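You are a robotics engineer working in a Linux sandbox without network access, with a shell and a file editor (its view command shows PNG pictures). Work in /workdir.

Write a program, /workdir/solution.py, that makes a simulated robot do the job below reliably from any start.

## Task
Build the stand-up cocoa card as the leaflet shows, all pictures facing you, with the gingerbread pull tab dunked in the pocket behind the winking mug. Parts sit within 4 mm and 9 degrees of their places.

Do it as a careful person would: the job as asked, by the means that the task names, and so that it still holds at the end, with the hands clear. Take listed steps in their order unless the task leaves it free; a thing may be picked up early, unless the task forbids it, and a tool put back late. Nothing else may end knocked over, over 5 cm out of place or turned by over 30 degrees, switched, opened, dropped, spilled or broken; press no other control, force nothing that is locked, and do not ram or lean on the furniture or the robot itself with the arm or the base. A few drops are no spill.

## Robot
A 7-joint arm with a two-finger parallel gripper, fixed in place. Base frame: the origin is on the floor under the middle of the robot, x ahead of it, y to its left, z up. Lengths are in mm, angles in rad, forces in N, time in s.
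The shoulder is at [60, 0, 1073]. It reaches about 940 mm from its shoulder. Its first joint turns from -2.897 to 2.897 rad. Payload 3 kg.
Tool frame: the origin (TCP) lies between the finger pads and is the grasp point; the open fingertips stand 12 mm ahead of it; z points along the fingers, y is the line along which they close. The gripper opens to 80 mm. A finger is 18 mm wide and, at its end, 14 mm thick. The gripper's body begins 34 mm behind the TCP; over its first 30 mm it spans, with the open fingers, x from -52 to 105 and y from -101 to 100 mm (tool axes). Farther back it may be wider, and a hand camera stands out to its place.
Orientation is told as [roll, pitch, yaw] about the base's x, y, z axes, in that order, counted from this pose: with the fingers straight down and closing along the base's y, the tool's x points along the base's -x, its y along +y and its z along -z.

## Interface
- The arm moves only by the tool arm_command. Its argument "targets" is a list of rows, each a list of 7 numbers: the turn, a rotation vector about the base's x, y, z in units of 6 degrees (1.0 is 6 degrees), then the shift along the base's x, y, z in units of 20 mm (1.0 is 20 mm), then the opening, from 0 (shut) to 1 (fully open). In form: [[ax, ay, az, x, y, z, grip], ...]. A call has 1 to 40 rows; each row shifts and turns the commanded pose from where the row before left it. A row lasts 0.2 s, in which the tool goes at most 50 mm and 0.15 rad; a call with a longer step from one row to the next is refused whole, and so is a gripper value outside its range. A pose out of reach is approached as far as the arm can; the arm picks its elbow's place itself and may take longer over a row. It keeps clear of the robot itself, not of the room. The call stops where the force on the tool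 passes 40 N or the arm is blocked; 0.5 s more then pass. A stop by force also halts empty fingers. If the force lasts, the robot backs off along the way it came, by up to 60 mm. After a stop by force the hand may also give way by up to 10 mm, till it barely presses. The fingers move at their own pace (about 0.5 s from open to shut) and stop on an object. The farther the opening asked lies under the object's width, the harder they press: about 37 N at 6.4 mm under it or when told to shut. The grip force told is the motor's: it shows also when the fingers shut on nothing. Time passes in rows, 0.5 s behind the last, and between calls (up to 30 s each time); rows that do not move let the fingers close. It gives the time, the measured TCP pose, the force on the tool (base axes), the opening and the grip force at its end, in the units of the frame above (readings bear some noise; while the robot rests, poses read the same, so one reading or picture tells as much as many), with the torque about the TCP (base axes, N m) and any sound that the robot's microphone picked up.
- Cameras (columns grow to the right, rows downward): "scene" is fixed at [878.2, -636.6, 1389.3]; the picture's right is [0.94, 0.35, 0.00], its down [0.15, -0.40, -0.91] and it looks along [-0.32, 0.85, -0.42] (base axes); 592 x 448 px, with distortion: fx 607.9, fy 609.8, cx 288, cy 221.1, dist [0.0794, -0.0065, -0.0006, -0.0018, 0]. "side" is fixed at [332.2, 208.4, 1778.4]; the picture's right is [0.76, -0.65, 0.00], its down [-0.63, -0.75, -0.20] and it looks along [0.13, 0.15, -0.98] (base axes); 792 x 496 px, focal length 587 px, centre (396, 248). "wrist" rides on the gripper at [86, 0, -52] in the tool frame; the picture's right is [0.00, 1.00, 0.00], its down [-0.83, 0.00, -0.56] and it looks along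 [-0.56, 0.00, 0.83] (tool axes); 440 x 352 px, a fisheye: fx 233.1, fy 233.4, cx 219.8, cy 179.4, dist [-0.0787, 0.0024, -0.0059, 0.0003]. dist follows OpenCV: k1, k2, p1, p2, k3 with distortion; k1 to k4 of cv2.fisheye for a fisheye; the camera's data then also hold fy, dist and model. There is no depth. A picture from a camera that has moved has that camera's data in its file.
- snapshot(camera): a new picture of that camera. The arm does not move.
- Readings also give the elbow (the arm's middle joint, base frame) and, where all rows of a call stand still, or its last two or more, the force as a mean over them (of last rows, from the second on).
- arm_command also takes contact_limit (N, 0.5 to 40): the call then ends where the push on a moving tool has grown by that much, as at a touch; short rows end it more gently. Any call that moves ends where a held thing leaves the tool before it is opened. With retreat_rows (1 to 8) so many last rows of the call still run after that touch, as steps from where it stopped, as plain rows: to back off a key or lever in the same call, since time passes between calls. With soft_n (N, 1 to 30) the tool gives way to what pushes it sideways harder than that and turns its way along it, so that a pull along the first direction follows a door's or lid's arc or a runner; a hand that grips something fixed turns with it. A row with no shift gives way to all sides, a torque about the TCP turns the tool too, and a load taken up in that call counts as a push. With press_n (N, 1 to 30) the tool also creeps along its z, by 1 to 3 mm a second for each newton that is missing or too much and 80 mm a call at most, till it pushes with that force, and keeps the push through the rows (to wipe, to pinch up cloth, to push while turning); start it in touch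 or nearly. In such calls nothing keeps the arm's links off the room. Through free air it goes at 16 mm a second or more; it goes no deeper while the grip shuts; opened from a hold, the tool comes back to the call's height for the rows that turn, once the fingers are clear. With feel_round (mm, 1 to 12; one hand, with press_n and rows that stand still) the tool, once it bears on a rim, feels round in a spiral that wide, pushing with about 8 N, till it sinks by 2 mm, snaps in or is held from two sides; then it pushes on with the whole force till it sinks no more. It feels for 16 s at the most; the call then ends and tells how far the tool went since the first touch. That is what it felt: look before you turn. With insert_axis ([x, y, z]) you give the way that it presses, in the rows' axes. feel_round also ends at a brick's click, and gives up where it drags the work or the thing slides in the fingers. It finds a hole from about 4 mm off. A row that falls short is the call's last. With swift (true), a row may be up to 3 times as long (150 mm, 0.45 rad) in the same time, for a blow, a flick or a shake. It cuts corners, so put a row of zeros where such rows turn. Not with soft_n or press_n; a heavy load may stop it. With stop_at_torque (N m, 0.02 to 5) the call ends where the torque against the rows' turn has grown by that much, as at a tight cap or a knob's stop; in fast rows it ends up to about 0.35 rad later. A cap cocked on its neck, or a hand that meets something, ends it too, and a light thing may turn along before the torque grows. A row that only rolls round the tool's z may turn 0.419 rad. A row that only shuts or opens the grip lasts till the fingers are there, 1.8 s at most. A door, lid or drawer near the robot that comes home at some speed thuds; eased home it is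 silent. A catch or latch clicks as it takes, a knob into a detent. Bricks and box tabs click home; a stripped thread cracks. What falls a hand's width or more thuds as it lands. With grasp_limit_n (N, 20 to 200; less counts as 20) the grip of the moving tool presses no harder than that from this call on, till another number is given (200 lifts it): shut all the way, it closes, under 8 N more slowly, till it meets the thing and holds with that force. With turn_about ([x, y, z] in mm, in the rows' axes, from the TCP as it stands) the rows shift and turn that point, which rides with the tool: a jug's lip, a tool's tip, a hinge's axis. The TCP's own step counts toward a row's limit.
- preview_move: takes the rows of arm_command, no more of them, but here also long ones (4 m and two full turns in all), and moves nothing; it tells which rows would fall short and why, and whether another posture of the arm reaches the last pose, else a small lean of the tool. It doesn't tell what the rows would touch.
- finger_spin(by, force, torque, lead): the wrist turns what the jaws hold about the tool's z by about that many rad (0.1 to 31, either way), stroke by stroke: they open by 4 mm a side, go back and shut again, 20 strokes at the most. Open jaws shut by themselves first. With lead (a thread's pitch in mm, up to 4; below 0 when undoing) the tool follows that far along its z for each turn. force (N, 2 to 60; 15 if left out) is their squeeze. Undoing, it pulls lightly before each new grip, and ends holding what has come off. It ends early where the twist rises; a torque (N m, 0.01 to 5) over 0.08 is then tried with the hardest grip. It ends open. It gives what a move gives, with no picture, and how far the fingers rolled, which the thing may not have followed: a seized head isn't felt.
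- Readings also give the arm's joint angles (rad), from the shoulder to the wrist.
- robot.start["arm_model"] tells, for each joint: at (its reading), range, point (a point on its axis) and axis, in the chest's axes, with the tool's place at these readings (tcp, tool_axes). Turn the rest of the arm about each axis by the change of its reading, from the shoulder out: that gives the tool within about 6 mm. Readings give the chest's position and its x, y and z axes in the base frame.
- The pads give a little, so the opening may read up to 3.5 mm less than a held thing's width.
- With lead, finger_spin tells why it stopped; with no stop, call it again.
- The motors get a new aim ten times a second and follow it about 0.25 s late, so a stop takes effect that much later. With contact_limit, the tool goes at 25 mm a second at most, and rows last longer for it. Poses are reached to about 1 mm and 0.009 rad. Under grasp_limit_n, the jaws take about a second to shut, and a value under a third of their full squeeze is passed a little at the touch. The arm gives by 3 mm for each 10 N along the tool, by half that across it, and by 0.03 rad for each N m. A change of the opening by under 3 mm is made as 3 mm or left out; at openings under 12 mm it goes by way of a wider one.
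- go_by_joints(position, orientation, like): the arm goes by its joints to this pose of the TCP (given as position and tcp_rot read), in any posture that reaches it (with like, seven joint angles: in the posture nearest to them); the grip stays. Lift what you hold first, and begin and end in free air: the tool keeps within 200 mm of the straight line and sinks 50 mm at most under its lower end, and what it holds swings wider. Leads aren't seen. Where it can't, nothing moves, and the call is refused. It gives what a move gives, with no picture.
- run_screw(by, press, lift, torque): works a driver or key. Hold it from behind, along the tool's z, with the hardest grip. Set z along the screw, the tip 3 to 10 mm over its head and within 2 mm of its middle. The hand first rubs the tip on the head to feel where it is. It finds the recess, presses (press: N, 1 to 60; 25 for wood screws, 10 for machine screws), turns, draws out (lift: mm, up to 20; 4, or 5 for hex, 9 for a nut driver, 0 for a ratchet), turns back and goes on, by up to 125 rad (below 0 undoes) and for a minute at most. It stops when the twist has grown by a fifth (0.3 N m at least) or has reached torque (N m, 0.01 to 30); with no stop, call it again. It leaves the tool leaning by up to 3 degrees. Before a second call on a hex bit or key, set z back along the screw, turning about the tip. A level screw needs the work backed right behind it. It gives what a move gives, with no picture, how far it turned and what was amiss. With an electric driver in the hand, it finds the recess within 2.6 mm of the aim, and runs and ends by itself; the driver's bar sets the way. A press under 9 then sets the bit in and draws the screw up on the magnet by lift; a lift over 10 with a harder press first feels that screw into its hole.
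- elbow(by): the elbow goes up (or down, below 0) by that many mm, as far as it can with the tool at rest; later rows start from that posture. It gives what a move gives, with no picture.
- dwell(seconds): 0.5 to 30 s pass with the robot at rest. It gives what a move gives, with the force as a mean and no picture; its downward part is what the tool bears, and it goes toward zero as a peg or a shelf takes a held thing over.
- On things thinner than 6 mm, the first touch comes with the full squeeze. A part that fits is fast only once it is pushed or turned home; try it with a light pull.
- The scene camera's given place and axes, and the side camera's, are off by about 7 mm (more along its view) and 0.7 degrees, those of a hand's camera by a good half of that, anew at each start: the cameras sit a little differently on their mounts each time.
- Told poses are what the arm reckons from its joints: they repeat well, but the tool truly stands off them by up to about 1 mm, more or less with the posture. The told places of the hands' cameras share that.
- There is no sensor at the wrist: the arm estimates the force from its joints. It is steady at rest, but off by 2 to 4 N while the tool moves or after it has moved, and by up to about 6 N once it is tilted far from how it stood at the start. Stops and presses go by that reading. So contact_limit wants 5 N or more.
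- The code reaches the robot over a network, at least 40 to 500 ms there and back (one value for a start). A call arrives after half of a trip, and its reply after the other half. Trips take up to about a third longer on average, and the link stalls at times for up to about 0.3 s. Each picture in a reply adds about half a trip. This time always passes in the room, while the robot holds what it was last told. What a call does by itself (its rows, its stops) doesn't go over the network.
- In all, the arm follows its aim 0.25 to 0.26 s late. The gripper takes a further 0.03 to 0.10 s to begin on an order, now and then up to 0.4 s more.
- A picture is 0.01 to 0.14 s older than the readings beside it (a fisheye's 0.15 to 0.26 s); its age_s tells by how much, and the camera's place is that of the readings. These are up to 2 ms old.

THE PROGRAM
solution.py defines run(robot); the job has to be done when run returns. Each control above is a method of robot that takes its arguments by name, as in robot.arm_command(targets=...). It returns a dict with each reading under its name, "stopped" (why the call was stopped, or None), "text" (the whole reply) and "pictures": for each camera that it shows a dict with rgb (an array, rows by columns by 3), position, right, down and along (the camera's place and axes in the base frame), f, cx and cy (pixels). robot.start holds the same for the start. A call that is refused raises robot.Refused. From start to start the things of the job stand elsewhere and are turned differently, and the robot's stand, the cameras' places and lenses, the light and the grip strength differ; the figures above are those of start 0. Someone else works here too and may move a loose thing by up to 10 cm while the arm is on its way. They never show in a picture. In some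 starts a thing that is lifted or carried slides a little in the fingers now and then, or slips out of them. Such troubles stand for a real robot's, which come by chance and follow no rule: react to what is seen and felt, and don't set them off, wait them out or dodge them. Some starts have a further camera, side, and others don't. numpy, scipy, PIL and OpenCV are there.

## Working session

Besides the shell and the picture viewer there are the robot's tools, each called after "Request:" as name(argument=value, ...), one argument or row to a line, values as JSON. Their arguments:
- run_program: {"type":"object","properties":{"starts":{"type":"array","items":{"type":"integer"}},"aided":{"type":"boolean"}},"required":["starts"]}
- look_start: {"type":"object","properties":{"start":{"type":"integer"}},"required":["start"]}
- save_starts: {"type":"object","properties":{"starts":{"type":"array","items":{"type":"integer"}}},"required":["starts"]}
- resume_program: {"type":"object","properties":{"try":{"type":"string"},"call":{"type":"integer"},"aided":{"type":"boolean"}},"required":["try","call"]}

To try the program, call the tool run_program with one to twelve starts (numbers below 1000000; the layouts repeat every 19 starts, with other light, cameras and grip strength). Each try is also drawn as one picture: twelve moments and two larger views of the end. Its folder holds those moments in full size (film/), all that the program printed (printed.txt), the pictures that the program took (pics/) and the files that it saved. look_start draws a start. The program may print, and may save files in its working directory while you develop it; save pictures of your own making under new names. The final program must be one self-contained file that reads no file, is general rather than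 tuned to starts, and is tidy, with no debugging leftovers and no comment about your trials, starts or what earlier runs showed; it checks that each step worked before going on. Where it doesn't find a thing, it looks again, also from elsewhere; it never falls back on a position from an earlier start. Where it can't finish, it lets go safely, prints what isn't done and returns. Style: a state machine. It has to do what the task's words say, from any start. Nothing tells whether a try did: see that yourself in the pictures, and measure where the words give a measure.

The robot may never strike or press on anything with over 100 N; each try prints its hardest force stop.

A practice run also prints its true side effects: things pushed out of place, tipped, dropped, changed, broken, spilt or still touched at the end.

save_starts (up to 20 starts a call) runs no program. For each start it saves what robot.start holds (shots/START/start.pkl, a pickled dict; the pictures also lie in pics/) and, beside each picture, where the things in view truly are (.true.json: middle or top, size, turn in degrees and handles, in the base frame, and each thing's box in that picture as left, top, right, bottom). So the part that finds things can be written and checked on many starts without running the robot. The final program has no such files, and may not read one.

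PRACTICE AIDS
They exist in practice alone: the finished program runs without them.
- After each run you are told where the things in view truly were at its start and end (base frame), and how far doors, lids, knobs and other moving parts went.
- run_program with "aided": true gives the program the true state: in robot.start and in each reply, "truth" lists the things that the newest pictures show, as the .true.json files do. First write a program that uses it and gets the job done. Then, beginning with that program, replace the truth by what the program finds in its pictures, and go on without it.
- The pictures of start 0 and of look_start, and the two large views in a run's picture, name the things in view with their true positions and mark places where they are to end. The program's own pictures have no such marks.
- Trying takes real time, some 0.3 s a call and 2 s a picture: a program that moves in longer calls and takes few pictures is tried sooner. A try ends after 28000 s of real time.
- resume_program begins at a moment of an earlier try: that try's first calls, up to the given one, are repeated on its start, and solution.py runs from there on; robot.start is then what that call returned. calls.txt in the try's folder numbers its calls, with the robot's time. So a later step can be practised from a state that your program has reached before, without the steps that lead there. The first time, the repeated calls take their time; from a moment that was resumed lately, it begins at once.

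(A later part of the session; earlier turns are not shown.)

View /workdir/v/a.png

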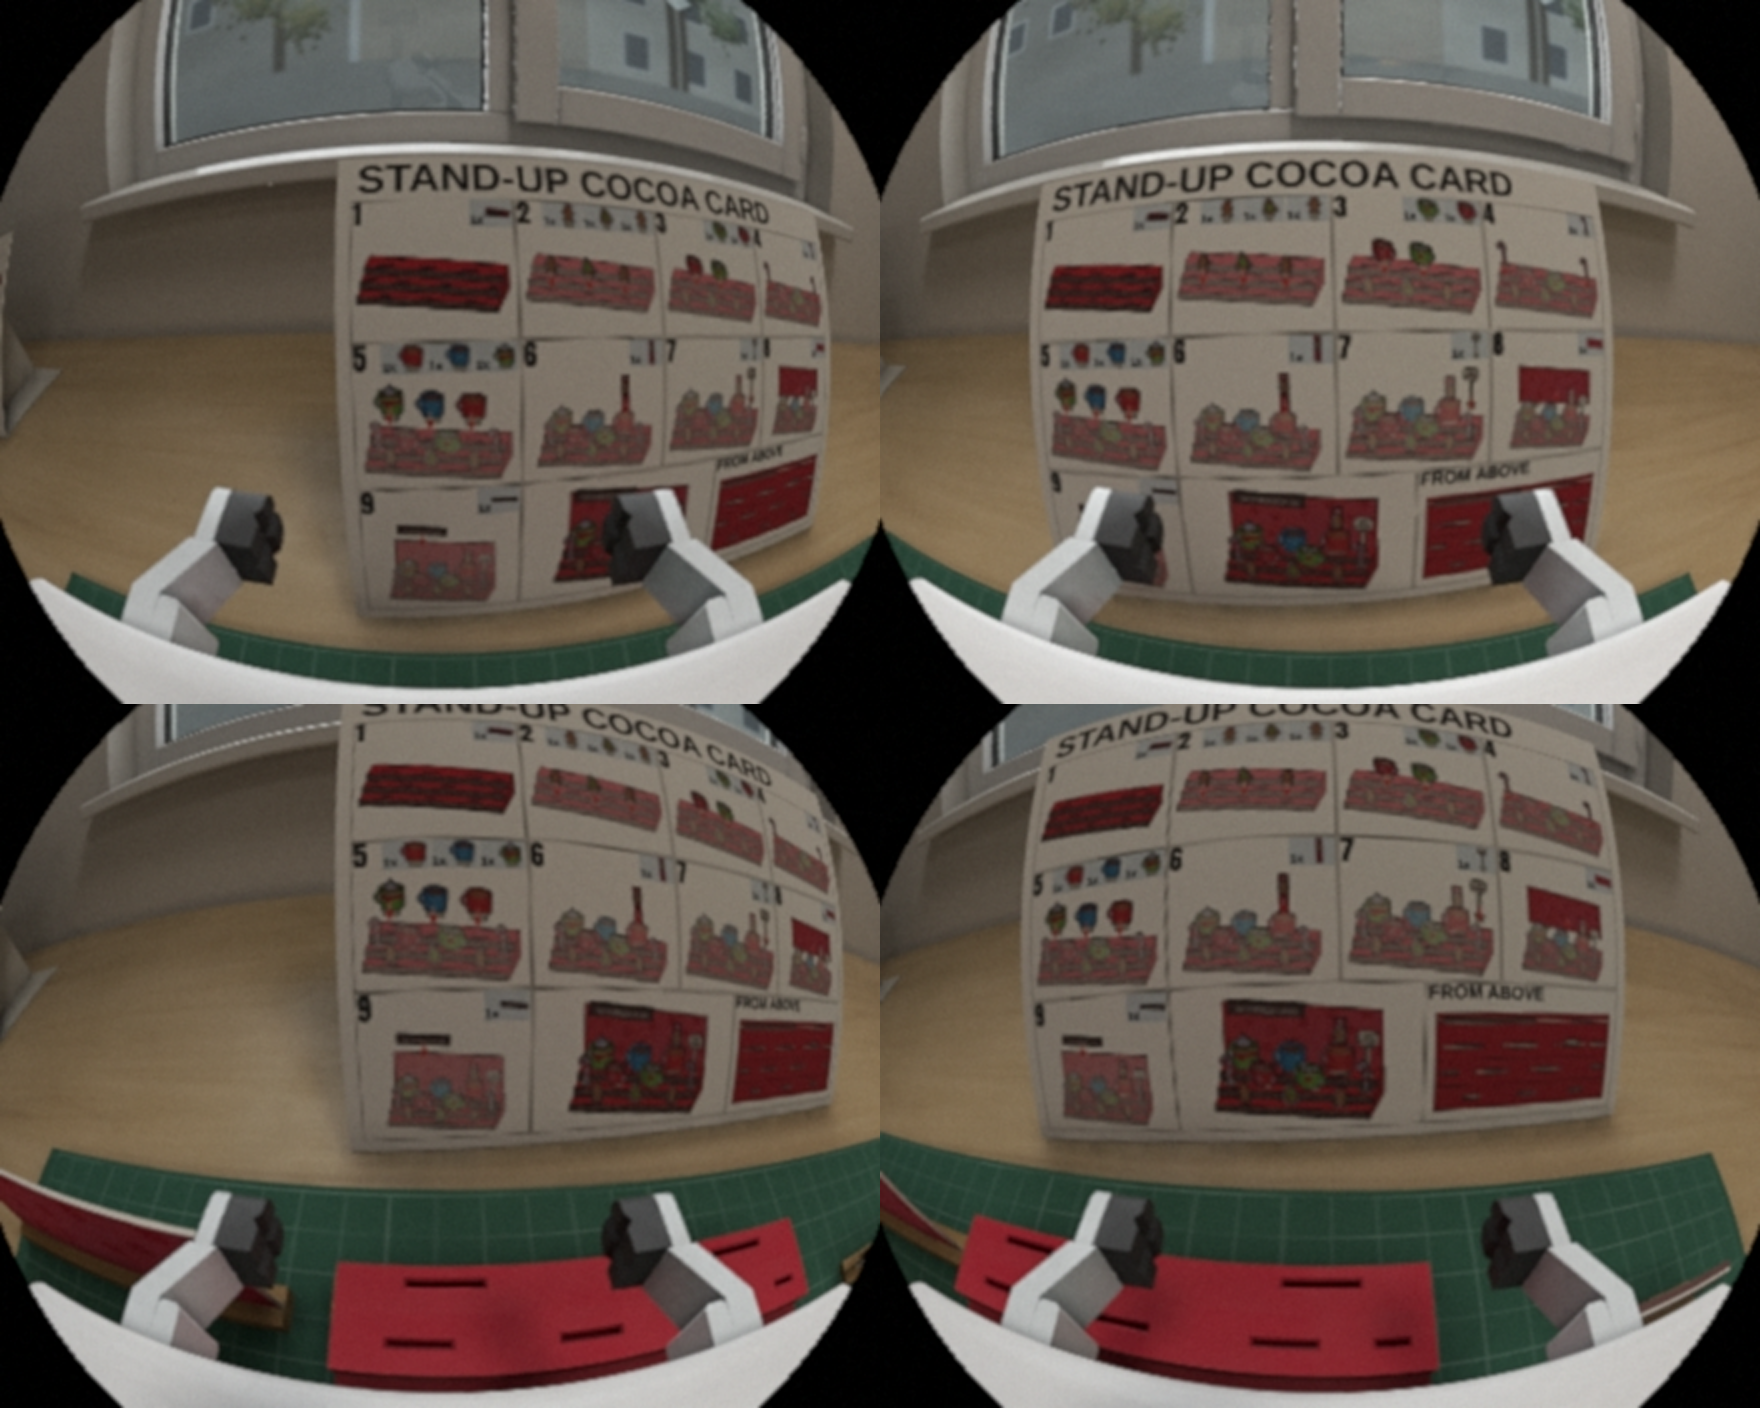

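```bash
cd /workdir; cat > lib.py <<'E'
import numpy as np, cv2, json, pickle
from scipy.spatial.transform import Rotation as Rot
np.set_printoptions(precision=2,suppress=True,linewidth=200)
R0=np.diag([-1.,1,-1])
K=Rot.from_euler('z',-45,degrees=True).as_matrix()
def loadpic(path):
    d=json.load(open(path.replace('.png','.json')))
    d={k:(np.array(v) if isinstance(v,list) else v) for k,v in d.items()}
    d['rgb']=cv2.imread(path)[:,:,::-1].copy()
    return d
def camR(c): 
    M=np.array([c['right'],c['down'],c['along']]); u,s,vt=np.linalg.svd(M); return u@vt
def proj(c,P):
    q=(np.asarray(P,float)-c['position'])@camR(c).T
    x,y,z=q[...,0],q[...,1],q[...,2]
    k=c.get('dist',np.zeros(5)); fy=c.get('fy',c['f'])
    if c.get('model')=='fisheye':
        r=np.hypot(x,y)+1e-12; t=np.arctan2(r,z); t2=t*t
        s=t*(1+t2*(k[0]+t2*(k[1]+t2*(k[2]+t2*k[3]))))/r
        a,b=x*s,y*s
    else:
        x=x/z;y=y/z;r2=x*x+y*y;s=1+r2*(k[0]+r2*(k[1]+r2*k[4]))
        a=x*s+2*k[2]*x*y+k[3]*(r2+2*x*x);b=y*s+k[2]*(r2+2*y*y)+2*k[3]*x*y
    return np.stack([c['f']*a+c['cx'],fy*b+c['cy']],-1)
def ray(c,px):
    px=np.asarray(px,float); k=c.get('dist',np.zeros(5)); fy=c.get('fy',c['f'])
    a=(px[...,0]-c['cx'])/c['f'];b=(px[...,1]-c['cy'])/fy
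    if c.get('model')=='fisheye':
        r=np.hypot(a,b)+1e-12;t=r.copy()
        for _ in range(30):
            t2=t*t;t=np.minimum(r/(1+t2*(k[0]+t2*(k[1]+t2*(k[2]+t2*k[3])))),1.5)
        d=np.stack([a/r*np.sin(t),b/r*np.sin(t),np.cos(t)],-1)
    else:
        x,y=a.copy(),b.copy()
        for _ in range(20):
            r2=x*x+y*y;s=1+r2*(k[0]+r2*(k[1]+r2*k[4]))
            x=(a-2*k[2]*x*y-k[3]*(r2+2*x*x))/s;y=(b-k[2]*(r2+2*y*y)-2*k[3]*x*y)/s
        d=np.stack([x,y,np.ones_like(x)],-1);d/=np.linalg.norm(d,axis=-1,keepdims=True)
    return d@camR(c)
def tri(cs,pxs):
    A=np.zeros((3,3));b=np.zeros(3)
    for c,p in zip(cs,pxs):
        d=ray(c,p);M=np.eye(3)-np.outer(d,d);A+=M;b+=M@c['position']
    return np.linalg.solve(A,b)
def warp(c,org,ex,ey,w,h,res):
    X,Y=np.meshgrid(np.arange(int(w/res))*res,np.arange(int(h/res))*res)
    P=np.asarray(org)+X[...,None]*np.asarray(ex)+Y[...,None]*np.asarray(ey)
    m=proj(c,P).astype(np.float32)
    return cv2.remap(c['rgb'],m[...,0],m[...,1],cv2.INTER_CUBIC)
def save(path,rgb): cv2.imwrite(path,np.clip(rgb,0,255).astype(np.uint8)[:,:,::-1])
def grid(ims,n):
    ims=list(ims)
    while len(ims)%n: ims.append(np.zeros_like(ims[0]))
    return np.vstack([np.hstack(ims[i:i+n]) for i in range(0,len(ims),n)])
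E
python3 - <<'E'
import sys; sys.path.insert(0,'/workdir')
from lib import *
o=np.array([402.5,389.5,0])
c=[loadpic(f'/workdir/runs/003_start0/pics/{n:03d}_wrist.png') for n in (5,7,10,13)]
f=lambda P:(P-o)@K
print(f(tri([c[0],c[1]],[(337/2,161/2),((1043-880)/2,186/2)])))
print(f(tri([c[0],c[1]],[(805/2,200/2),((1593-880)/2,160/2)])))
print(f(tri([c[2],c[3]],[(352/2,(1150-704)/2),((1045-880)/2,(1138-704)/2)])))
print(f(tri([c[2],c[3]],[(833/2,(1103-704)/2),((1613-880)/2,(1125-704)/2)])))
for x in c: print(f(x['position']))
E
```

```text
[-116.08  448.5   991.86]
[ 325.23  502.04 1005.2 ]
[-105.32  295.44  732.31]
[303.99 306.68 739.64]
[ -50.28  150.12 1020.5 ]
[  89.45  150.26 1020.5 ]
[-50.35 130.11 960.2 ]
[ 88.81 129.4  960.  ]
```

```bash
cd /workdir; cat > solution.py <<'E'
import numpy as np, pickle, time
from scipy.spatial.transform import Rotation as Rot
R0=np.diag([-1.,1,-1])
def run(robot):
    K=Rot.from_euler('z',-45,degrees=True).as_matrix()
    o=np.array([402.5,389.5,0])
    S={'r':robot.start}
    def line(p,R,g=1.0):
        r=S['r']; p0=np.array(r['position']); Rc=Rot.from_euler('xyz',r['tcp_rot']).as_matrix()@R0
        w=Rot.from_matrix(R@Rc.T).as_rotvec(); d=p-p0
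        n=int(max(np.linalg.norm(d)/35,np.linalg.norm(w)/0.12))+1
        row=[float(x) for x in np.r_[w/np.radians(6)/n,d/20/n,g]]
        S['r']=r=robot.arm_command(targets=[row]*n)
        print((np.array(r['position'])-o)@K,r['joint angles'],r['stopped'],[k for k in r if 'reach' in k])
    def go(p,x,z,snap=True):
        x=np.array(x,float);z=np.array(z,float);z/=np.linalg.norm(z);x-=z*(x@z);x/=np.linalg.norm(x)
        line(o+K@np.array(p,float),K@np.array([x,np.cross(z,x),z]).T)
        if snap: robot.snapshot(camera='wrist')
    dn=[0,0,-1]
    # from the front, camera towards robot
    for u in (-310,-240,-170): go([u,-10,870],[0,-1,0],dn)
    go([-280,60,885],[0,-1,0],dn)
    go([-200,60,885],[0,-1,0],dn)
    go([20,60,885],[0,-1,0],dn)
    go([-30,100,815],[0,-1,0],dn)
    go([70,100,815],[0,-1,0],dn)
    go([70,100,860],[0,-1,0],dn,False)
    go([230,-20,850],[0,-1,0],dn)
    go([230,-25,790],[0,-1,0],dn)
    go([290,-25,790],[0,-1,0],dn)
    go([290,-25,850],[0,-1,0],dn)
    go([230,30,825],[0,-1,0],dn)
    go([330,30,825],[0,-1,0],dn)
    go([330,30,860],[0,-1,0],dn,False)
    go([270,130,860],[0,-1,0],dn)
    # from the right
    go([270,130,900],[1,0,0],dn,False)
    go([330,155,845],[1,0,0],dn)
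    go([330,155,890],[1,0,0],dn,False)
    go([70,150,860],[1,0,0],dn)
    go([50,150,810],[1,0,0],dn)
    go([-30,150,810],[1,0,0],dn)
    go([-30,150,890],[1,0,0],dn,False)
    go([-140,182,875],[1,0,0],dn)
    go([-240,84,875],[1,0,0],dn,False)
    go([-240,84,835],[1,0,0],dn)
    go([-240,120,835],[1,0,0],dn,False) if False else None
    go([-240,84,900],[1,0,0],dn,False)
    go([-240,150,900],[0,1,0],dn)
    go([-240,120,880],[0,1,0],dn)
    go([-240,100,950],[1,0,0],dn,False)
    go([0,150,980],[0,-1,0],dn,False)
    # leaflet, camera below the fingers
    n=np.array([0,-.845,.535]);up=np.array([0,.535,.845]);b=np.array([-105,297,731.])
    go([45,230,1020],-up,-n,False)
    for s,t in ((150,235),(250,235),(350,235),(350,140),(250,140),(150,140),(50,140)):
        go(b+[s,0,0]+up*(t+60)+n*45,-up,-n)
    for s,t in ((50,45),(180,45),(320,45)):
        go(b+[s,0,0]+up*(t+90)+n*55,-up,-n)
    go([45,230,1020],-up,-n,False)
E
```

```text
(no output)
```

Request:
run_program(
  starts=[0],
  aided=true,
)

```text
start 0: the program ran to its end; ended at 103 s after 77 calls; force stops 0; side effects: none; picture: runs/004_start0/film.png
truly, at the start (base frame, mm): gingerbread man cutout middle [622.0, 170.0, 764.0], turned -45.0 degrees; tree biscuit cutout middle [595.0, 289.0, 767.0], turned -45.0 degrees; gingerbread girl cutout middle [548.0, 244.0, 766.0], turned -45.0 degrees; candy cane cutout middle [702.0, 182.0, 773.0], turned -45.0 degrees; snowflake cup cutout middle [275.0, 517.0, 770.0], turned -45.0 degrees; marshmallow cup cutout middle [183.0, 609.0, 770.0], turned -45.0 degrees; candy cane cutout middle [583.0, 209.0, 773.0], turned -45.0 degrees; cream topped mug cutout middle [340.0, 565.0, 777.0], turned -45.0 degrees; dotted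 mug cutout middle [234.0, 671.0, 773.0], turned -45.0 degrees; winking mug cutout middle [292.0, 619.0, 773.0], turned -45.0 degrees; speech bubble cutout middle [668.0, 216.0, 784.0], turned -45.0 degrees; gingerbread pull tab middle [629.0, 252.0, 784.0], turned -45.0 degrees; snowflake backdrop middle [362.0, 687.0, 795.0], turned -45.0 degrees; folded greeting banner middle [704.0, 308.0, 773.0], turned -45.0 degrees
truly, at the end (base frame, mm): gingerbread man cutout middle [622.0, 170.0, 764.0], turned -45.0 degrees; tree biscuit cutout middle [595.0, 289.0, 767.0], turned -45.0 degrees; gingerbread girl cutout middle [548.0, 244.0, 766.0], turned -45.0 degrees; candy cane cutout middle [702.0, 182.0, 773.0], turned -45.0 degrees; snowflake cup cutout middle [275.0, 517.0, 770.0], turned -45.0 degrees; marshmallow cup cutout middle [183.0, 609.0, 770.0], turned -45.0 degrees; candy cane cutout middle [583.0, 209.0, 773.0], turned -45.0 degrees; cream topped mug cutout middle [340.0, 565.0, 777.0], turned -45.0 degrees; dotted mug cutout middle [234.0, 671.0, 773.0], turned -45.0 degrees; winking mug cutout middle [292.0, 619.0, 773.0], turned -45.0 degrees; speech bubble cutout middle [668.0, 216.0, 784.0], turned -45.0 degrees; gingerbread pull tab middle [629.0, 252.0, 784.0], turned -45.0 degrees; snowflake backdrop middle [362.0, 687.0, 795.0], turned -45.0 degrees; folded greeting banner middle [704.0, 308.0, 773.0], turned -45.0 degrees; stand-up cocoa card leaflet middle [756.0, 605.0, 863.0], turned -42.0 degrees; stepped card base middle [523.0, 481.0, 762.0], turned -45.0 degrees
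ne []
[ 70.56925676 150.33090168 860.9       ] [0.555, 0.634, 0.197, 1.733, -0.166, 0.791, -1.522] None []
[ 49.28534265 149.97734829 811.1       ] [0.59, 0.724, 0.188, 1.724, -0.192, 0.71, -1.477] None []
[-29.62777413 150.68445507 809.4       ] [0.695, 0.738, 0.204, 1.707, -0.211, 0.717, -1.354] None []
[-30.26417023 149.34095219 889.4       ] [0.667, 0.592, 0.243, 1.728, -0.18, 0.841, -1.363] None []
[-139.72429996  182.15070683  875.6       ] [0.852, 0.768, 0.227, 1.459, -0.195, 0.937, -1.227] None []
[-239.99204153   83.29717882  874.7       ] [0.958, 0.595, 0.281, 1.772, -0.213, 0.803, -1.014] None []
[-240.62843764   84.78210306  835.7       ] [0.969, 0.67, 0.267, 1.761, -0.237, 0.742, -1.002] None []
[-239.70919882   83.43860018  899.7       ] [0.944, 0.553, 0.3, 1.772, -0.209, 0.843, -1.016] None []
[-240.48701628  150.54303371  899.3       ] [0.771, 0.798, 0.532, 1.443, -0.442, 1.016, -2.524] None []
[-240.27488425  119.92531009  880.5       ] [0.752, 0.742, 0.536, 1.595, -0.454, 0.929, -2.475] None []
[-239.99204153   99.70205615  950.3       ] [0.935, 0.524, 0.311, 1.677, -0.182, 0.965, -1.042] None []
[2.12132034e-01 1.50543034e+02 9.79500000e+02] [0.824, 0.45, 0.012, 1.682, 0.0, 1.009, 0.042] None []
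[  45.254834    229.24401846 1020.6       ] [0.717, 0.504, 0.061, 1.979, 0.012, -0.351, -0.042] None []
[  45.39625535  416.76873683 1004.        ] [0.77, 1.218, 0.01, 0.728, 0.017, 0.19, -0.031] None []
[ 145.0983115   415.77878734 1004.5       ] [0.618, 1.374, 0.183, 0.443, 0.038, 0.337, -0.262] None []
[ 144.95689014  415.77878734 1004.5       ] [0.618, 1.374, 0.183, 0.443, 0.038, 0.337, -0.262] None ['out of reach, approached as far as the arm can']
[244.02255019 366.63486605 923.        ] [0.304, 1.244, 0.48, 0.969, -0.005, 0.035, -0.545] None []
[146.37110371 365.29136316 924.7       ] [0.494, 1.121, 0.288, 1.155, 0.068, -0.106, -0.372] None []
[ 44.54772721 367.12984079 923.9       ] [0.766, 1.082, 0.051, 1.192, 0.192, -0.138, -0.22] None []
[-55.08361825 365.64491655 924.9       ] [1.063, 1.117, -0.232, 1.157, 0.321, -0.11, -0.052] None []
[-54.58864351 322.15784951 875.        ] [1.026, 1.07, -0.126, 1.384, 0.29, -0.312, -0.084] None []
[ 73.75123728 323.50135239 874.4       ] [0.635, 1.056, 0.14, 1.415, -0.019, -0.328, -0.129] None []
[214.96046148 322.44069222 874.2       ] [0.243, 1.168, 0.438, 1.29, -0.314, -0.202, -0.222] None []
[  45.74980874  229.73899321 1019.1       ] [0.693, 0.508, 0.099, 1.976, 0.077, -0.346, -0.117] None []
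```

```bash
cd /workdir; python3 - <<'E'
from lib import *
import glob
o=np.array([402.5,389.5,0])
fs=sorted(glob.glob('runs/004_start0/pics/*_wrist.png'))[1:]
cs=[loadpic(f) for f in fs]
print(len(cs))
for i,(f,c) in enumerate(zip(fs,cs)): print(i,f[-13:],(c['position']-o)@K)
up=lambda im:cv2.resize(im[::-1,::-1].copy(),None,fx=2,fy=2,interpolation=cv2.INTER_CUBIC)
L=cs[-10:]
save('v/a.png',grid([np.clip(up(c['rgb'])*1.5,0,255) for c in (L[0],L[1],L[4],L[8])],2))
save('v/b.png',grid([up(c['rgb']) for c in (cs[1],cs[3],cs[9],cs[10])],2))
E
```

```text
33
0 002_wrist.png [-310.14  -96.45  922.8 ]
1 004_wrist.png [-241.83  -96.59  922.  ]
2 007_wrist.png [-170.27  -95.46  922.1 ]
3 009_wrist.png [-280.44  -26.02  937.3 ]
4 011_wrist.png [-199.83  -26.3   938.  ]
5 014_wrist.png [ 19.87 -26.23 937.4 ]
6 016_wrist.png [-31.32  13.79 867.8 ]
7 018_wrist.png [ 70.07  13.65 866.9 ]
8 022_wrist.png [ 229.95 -106.35  902.8 ]
9 024_wrist.png [ 230.52 -111.44  842.2 ]
10 027_wrist.png [ 289.28 -111.94  842.5 ]
11 029_wrist.png [ 289.07 -111.02  902.1 ]
12 031_wrist.png [228.54 -56.43 876.8 ]
13 034_wrist.png [329.58 -55.51 877.  ]
14 037_wrist.png [268.56  44.41 912.  ]
15 041_wrist.png [416.7  154.79 896.5 ]
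16 045_wrist.png [155.99 150.47 912.8 ]
17 047_wrist.png [134.92 149.77 862.9 ]
18 049_wrist.png [ 55.93 151.11 861.6 ]
19 053_wrist.png [-54.24 182.22 927.6 ]
20 057_wrist.png [-154.01   85.14  886.4 ]
21 061_wrist.png [-240.77  236.53  952.1 ]
22 063_wrist.png [-241.12  206.05  932.8 ]
23 070_wrist.png [ 44.9 326.9 959.2]
24 072_wrist.png [144.6  325.91 959.3 ]
25 075_wrist.png [144.74 325.91 959.4 ]
26 077_wrist.png [243.95 276.62 878.3 ]
27 080_wrist.png [144.53 275.49 879.5 ]
28 082_wrist.png [ 42.85 277.04 880.1 ]
29 084_wrist.png [-56.71 275.77 879.6 ]
30 087_wrist.png [-54.87 232.36 829.8 ]
31 089_wrist.png [ 74.46 233.27 829.3 ]
32 092_wrist.png [214.39 232.64 829.3 ]
```

View /workdir/v/a.png

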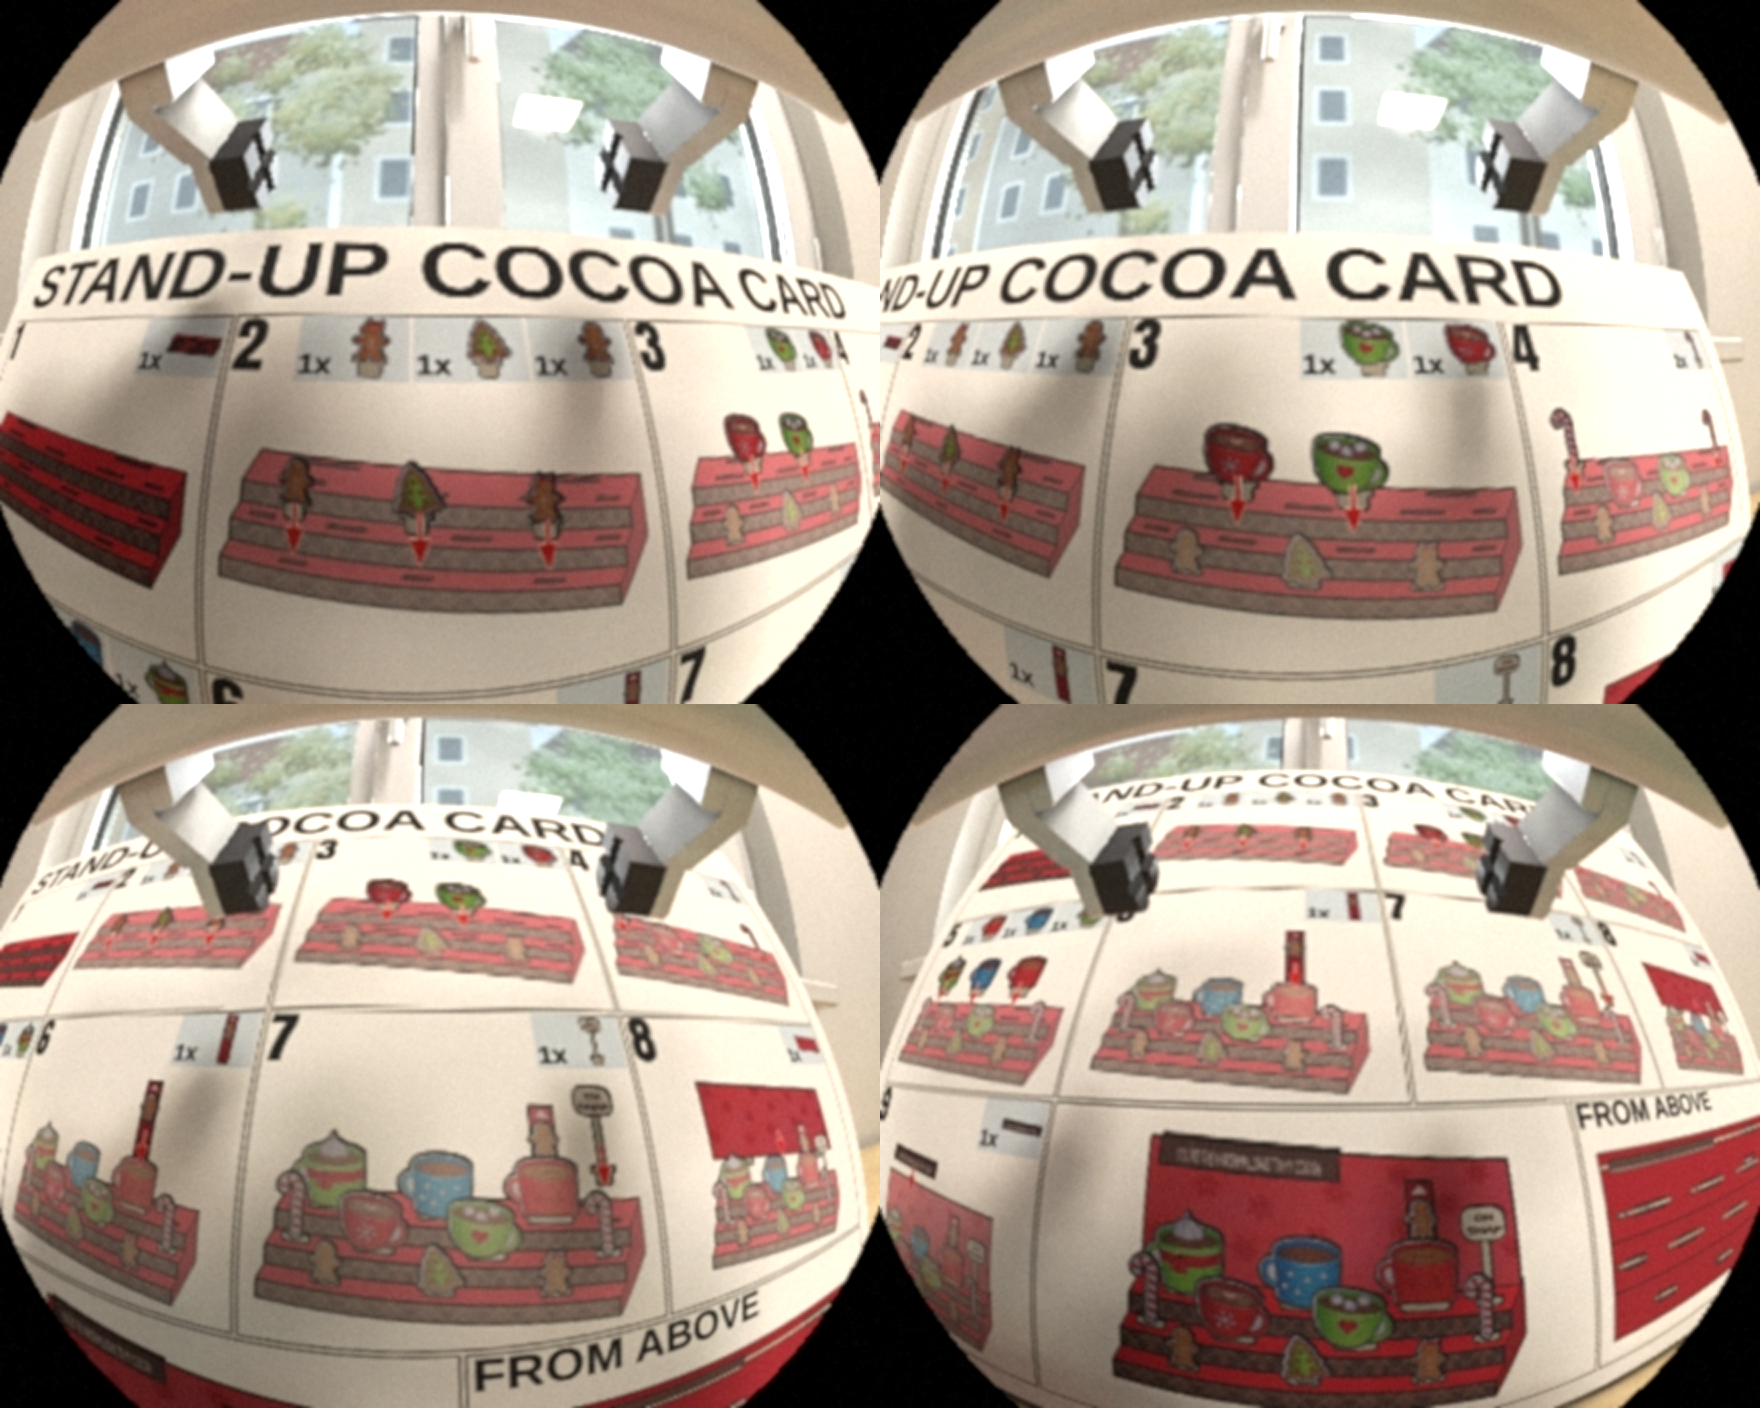

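View /workdir/v/b.png

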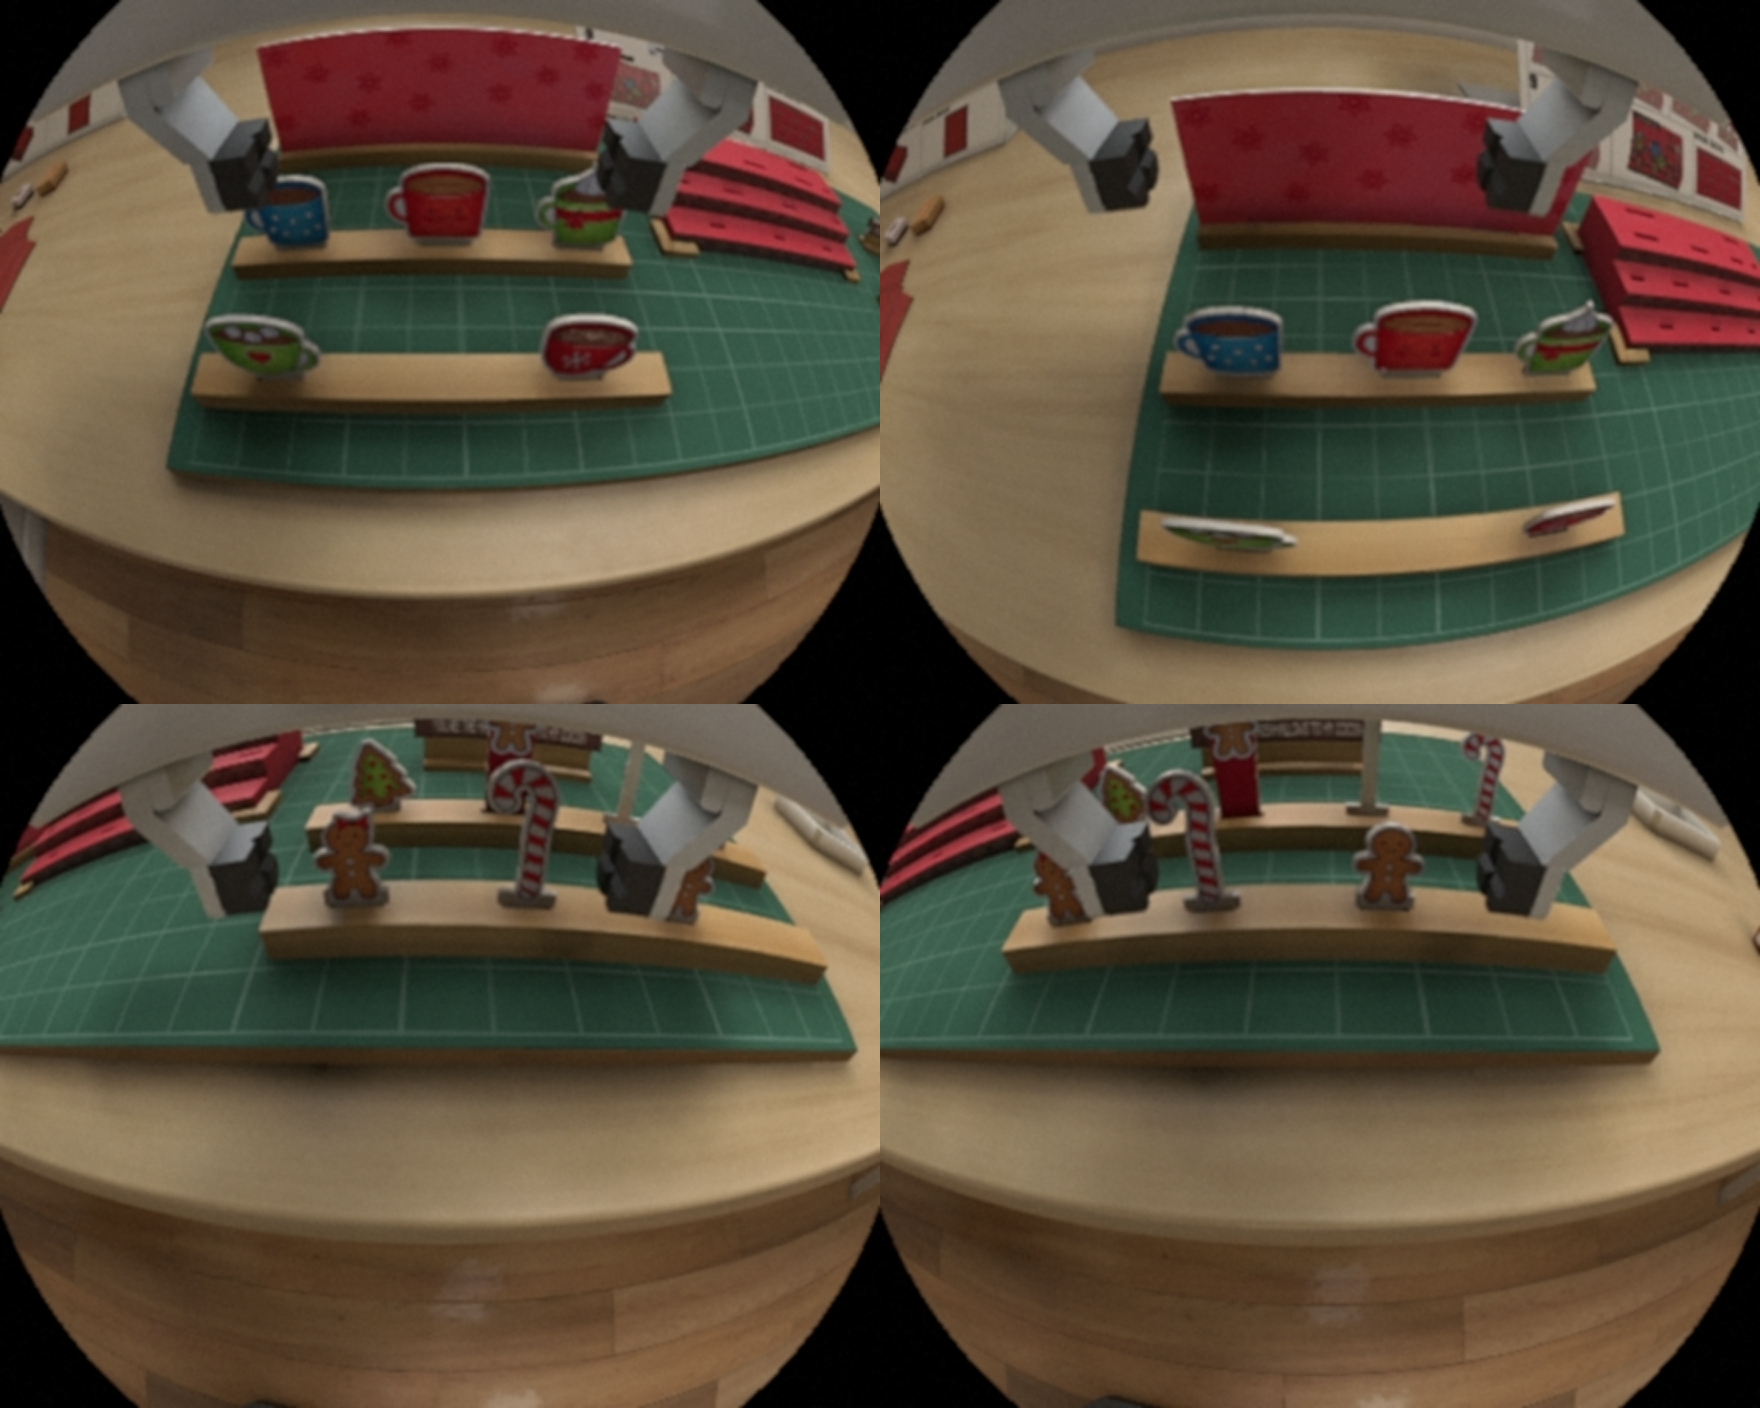

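```bash
cd /workdir; python3 - <<'E'
from lib import *
import glob
o=np.array([402.5,389.5,0])
fs=sorted(glob.glob('runs/004_start0/pics/*_wrist.png'))[1:]
cs=[loadpic(f) for f in fs]
up=lambda im,f=2:cv2.resize(im[::-1,::-1].copy(),None,fx=f,fy=f,interpolation=cv2.INTER_CUBIC)
a=up(cs[23]['rgb'],5)[780:1560,500:1700]
b=up(cs[24]['rgb'],5)[1000:1600,500:1700]
save('v/a.png',np.vstack([a,b])*1.7)
save('v/b.png',grid([up(cs[i]['rgb'])*1.3 for i in (15,17,20,22)],2))
E
```

```text
(no output)
```

View /workdir/v/a.png

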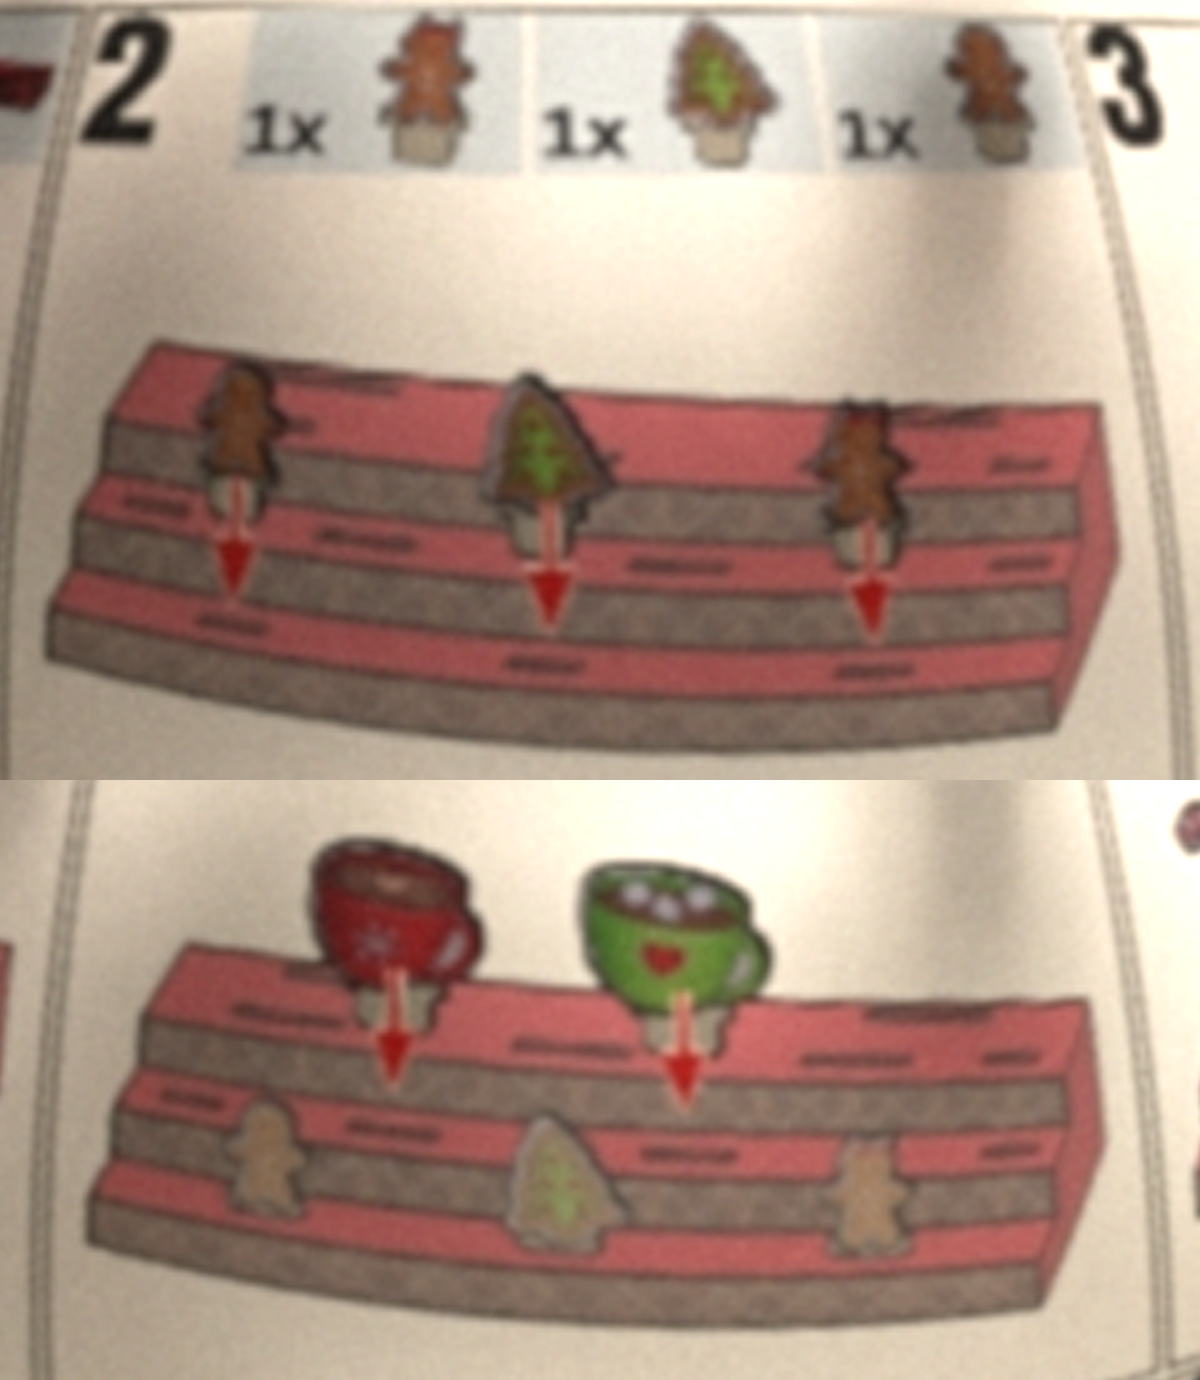

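View /workdir/v/b.png

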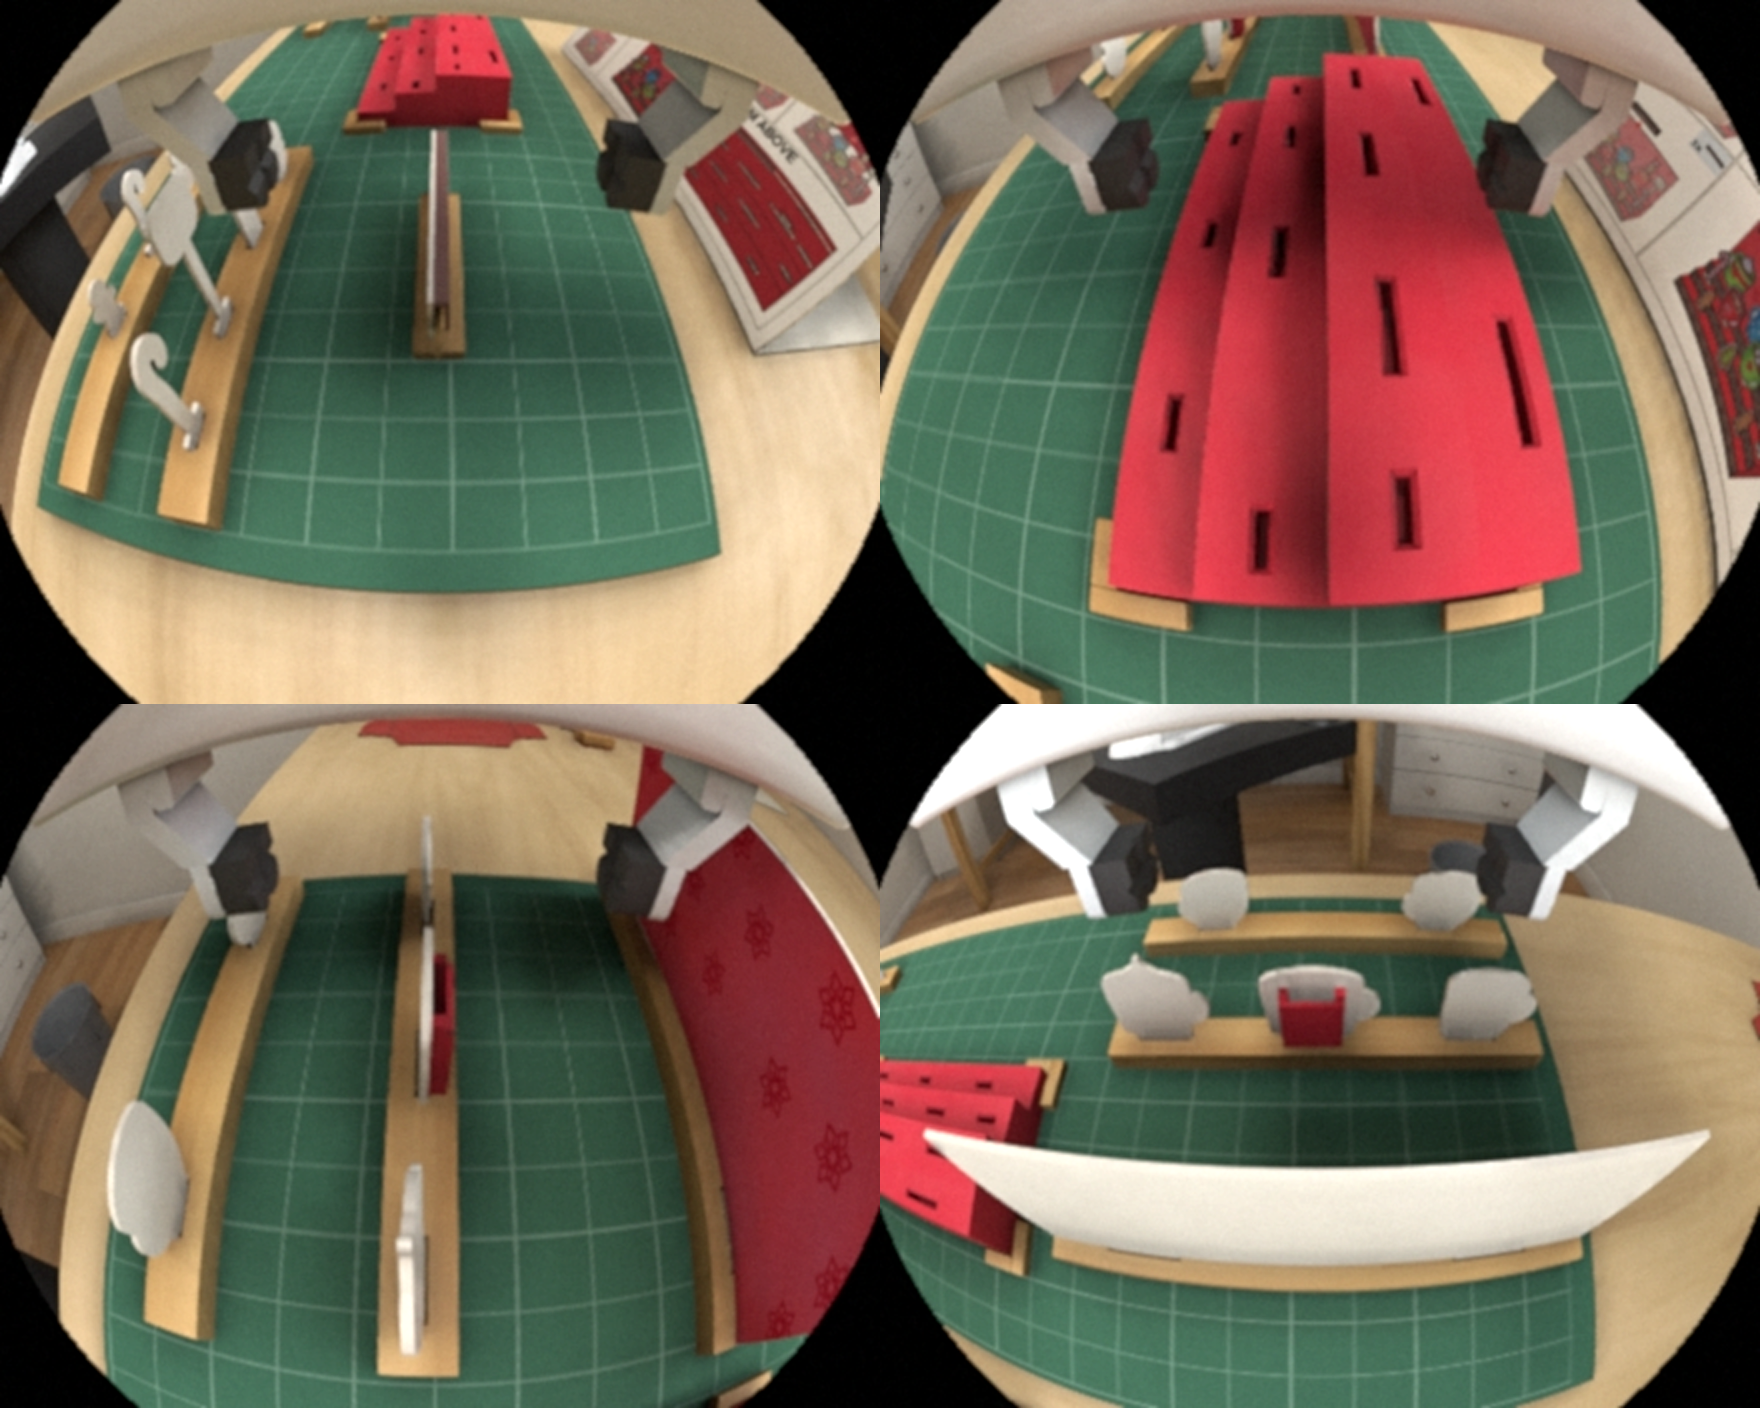

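```bash
cd /workdir; cat > t2.py <<'E'
from lib import *
import glob
o=np.array([402.5,389.5,0])+K@[20.4,150,0]
print(o)
fs=sorted(glob.glob('runs/004_start0/pics/*_wrist.png'))[1:]
cs=[loadpic(f) for f in fs]
def top(c,u0,u1,v0,v1,z,res,step=10):
    im=warp(c,o+K@[u0,v1,z],K[:,0],-K[:,1],u1-u0,v1-v0,res).astype(float)*1.4
    im=np.clip(im,0,255).astype(np.uint8)
    for u in range(int(np.ceil(u0/step))*step,u1,step):
        x=int(round((u-u0)/res)); cv2.line(im,(x,0),(x,8),(255,255,0),1); cv2.putText(im,str(u),(x-10,20),0,.35,(255,255,0),1)
    for v in range(int(np.ceil(v0/step))*step,v1,step):
        y=int(round((v1-v)/res)); cv2.line(im,(0,y),(8,y),(255,255,0),1); cv2.putText(im,str(v),(10,y+4),0,.35,(255,255,0),1)
    return im
if __name__=='__main__':
    save('v/a.png',np.vstack([top(cs[5],-140,140,-70,70,741,.2),top(cs[16],-140,140,-70,70,783,.2)]))
E
python3 t2.py
```

```text
[522.99 481.14   0.  ]
```

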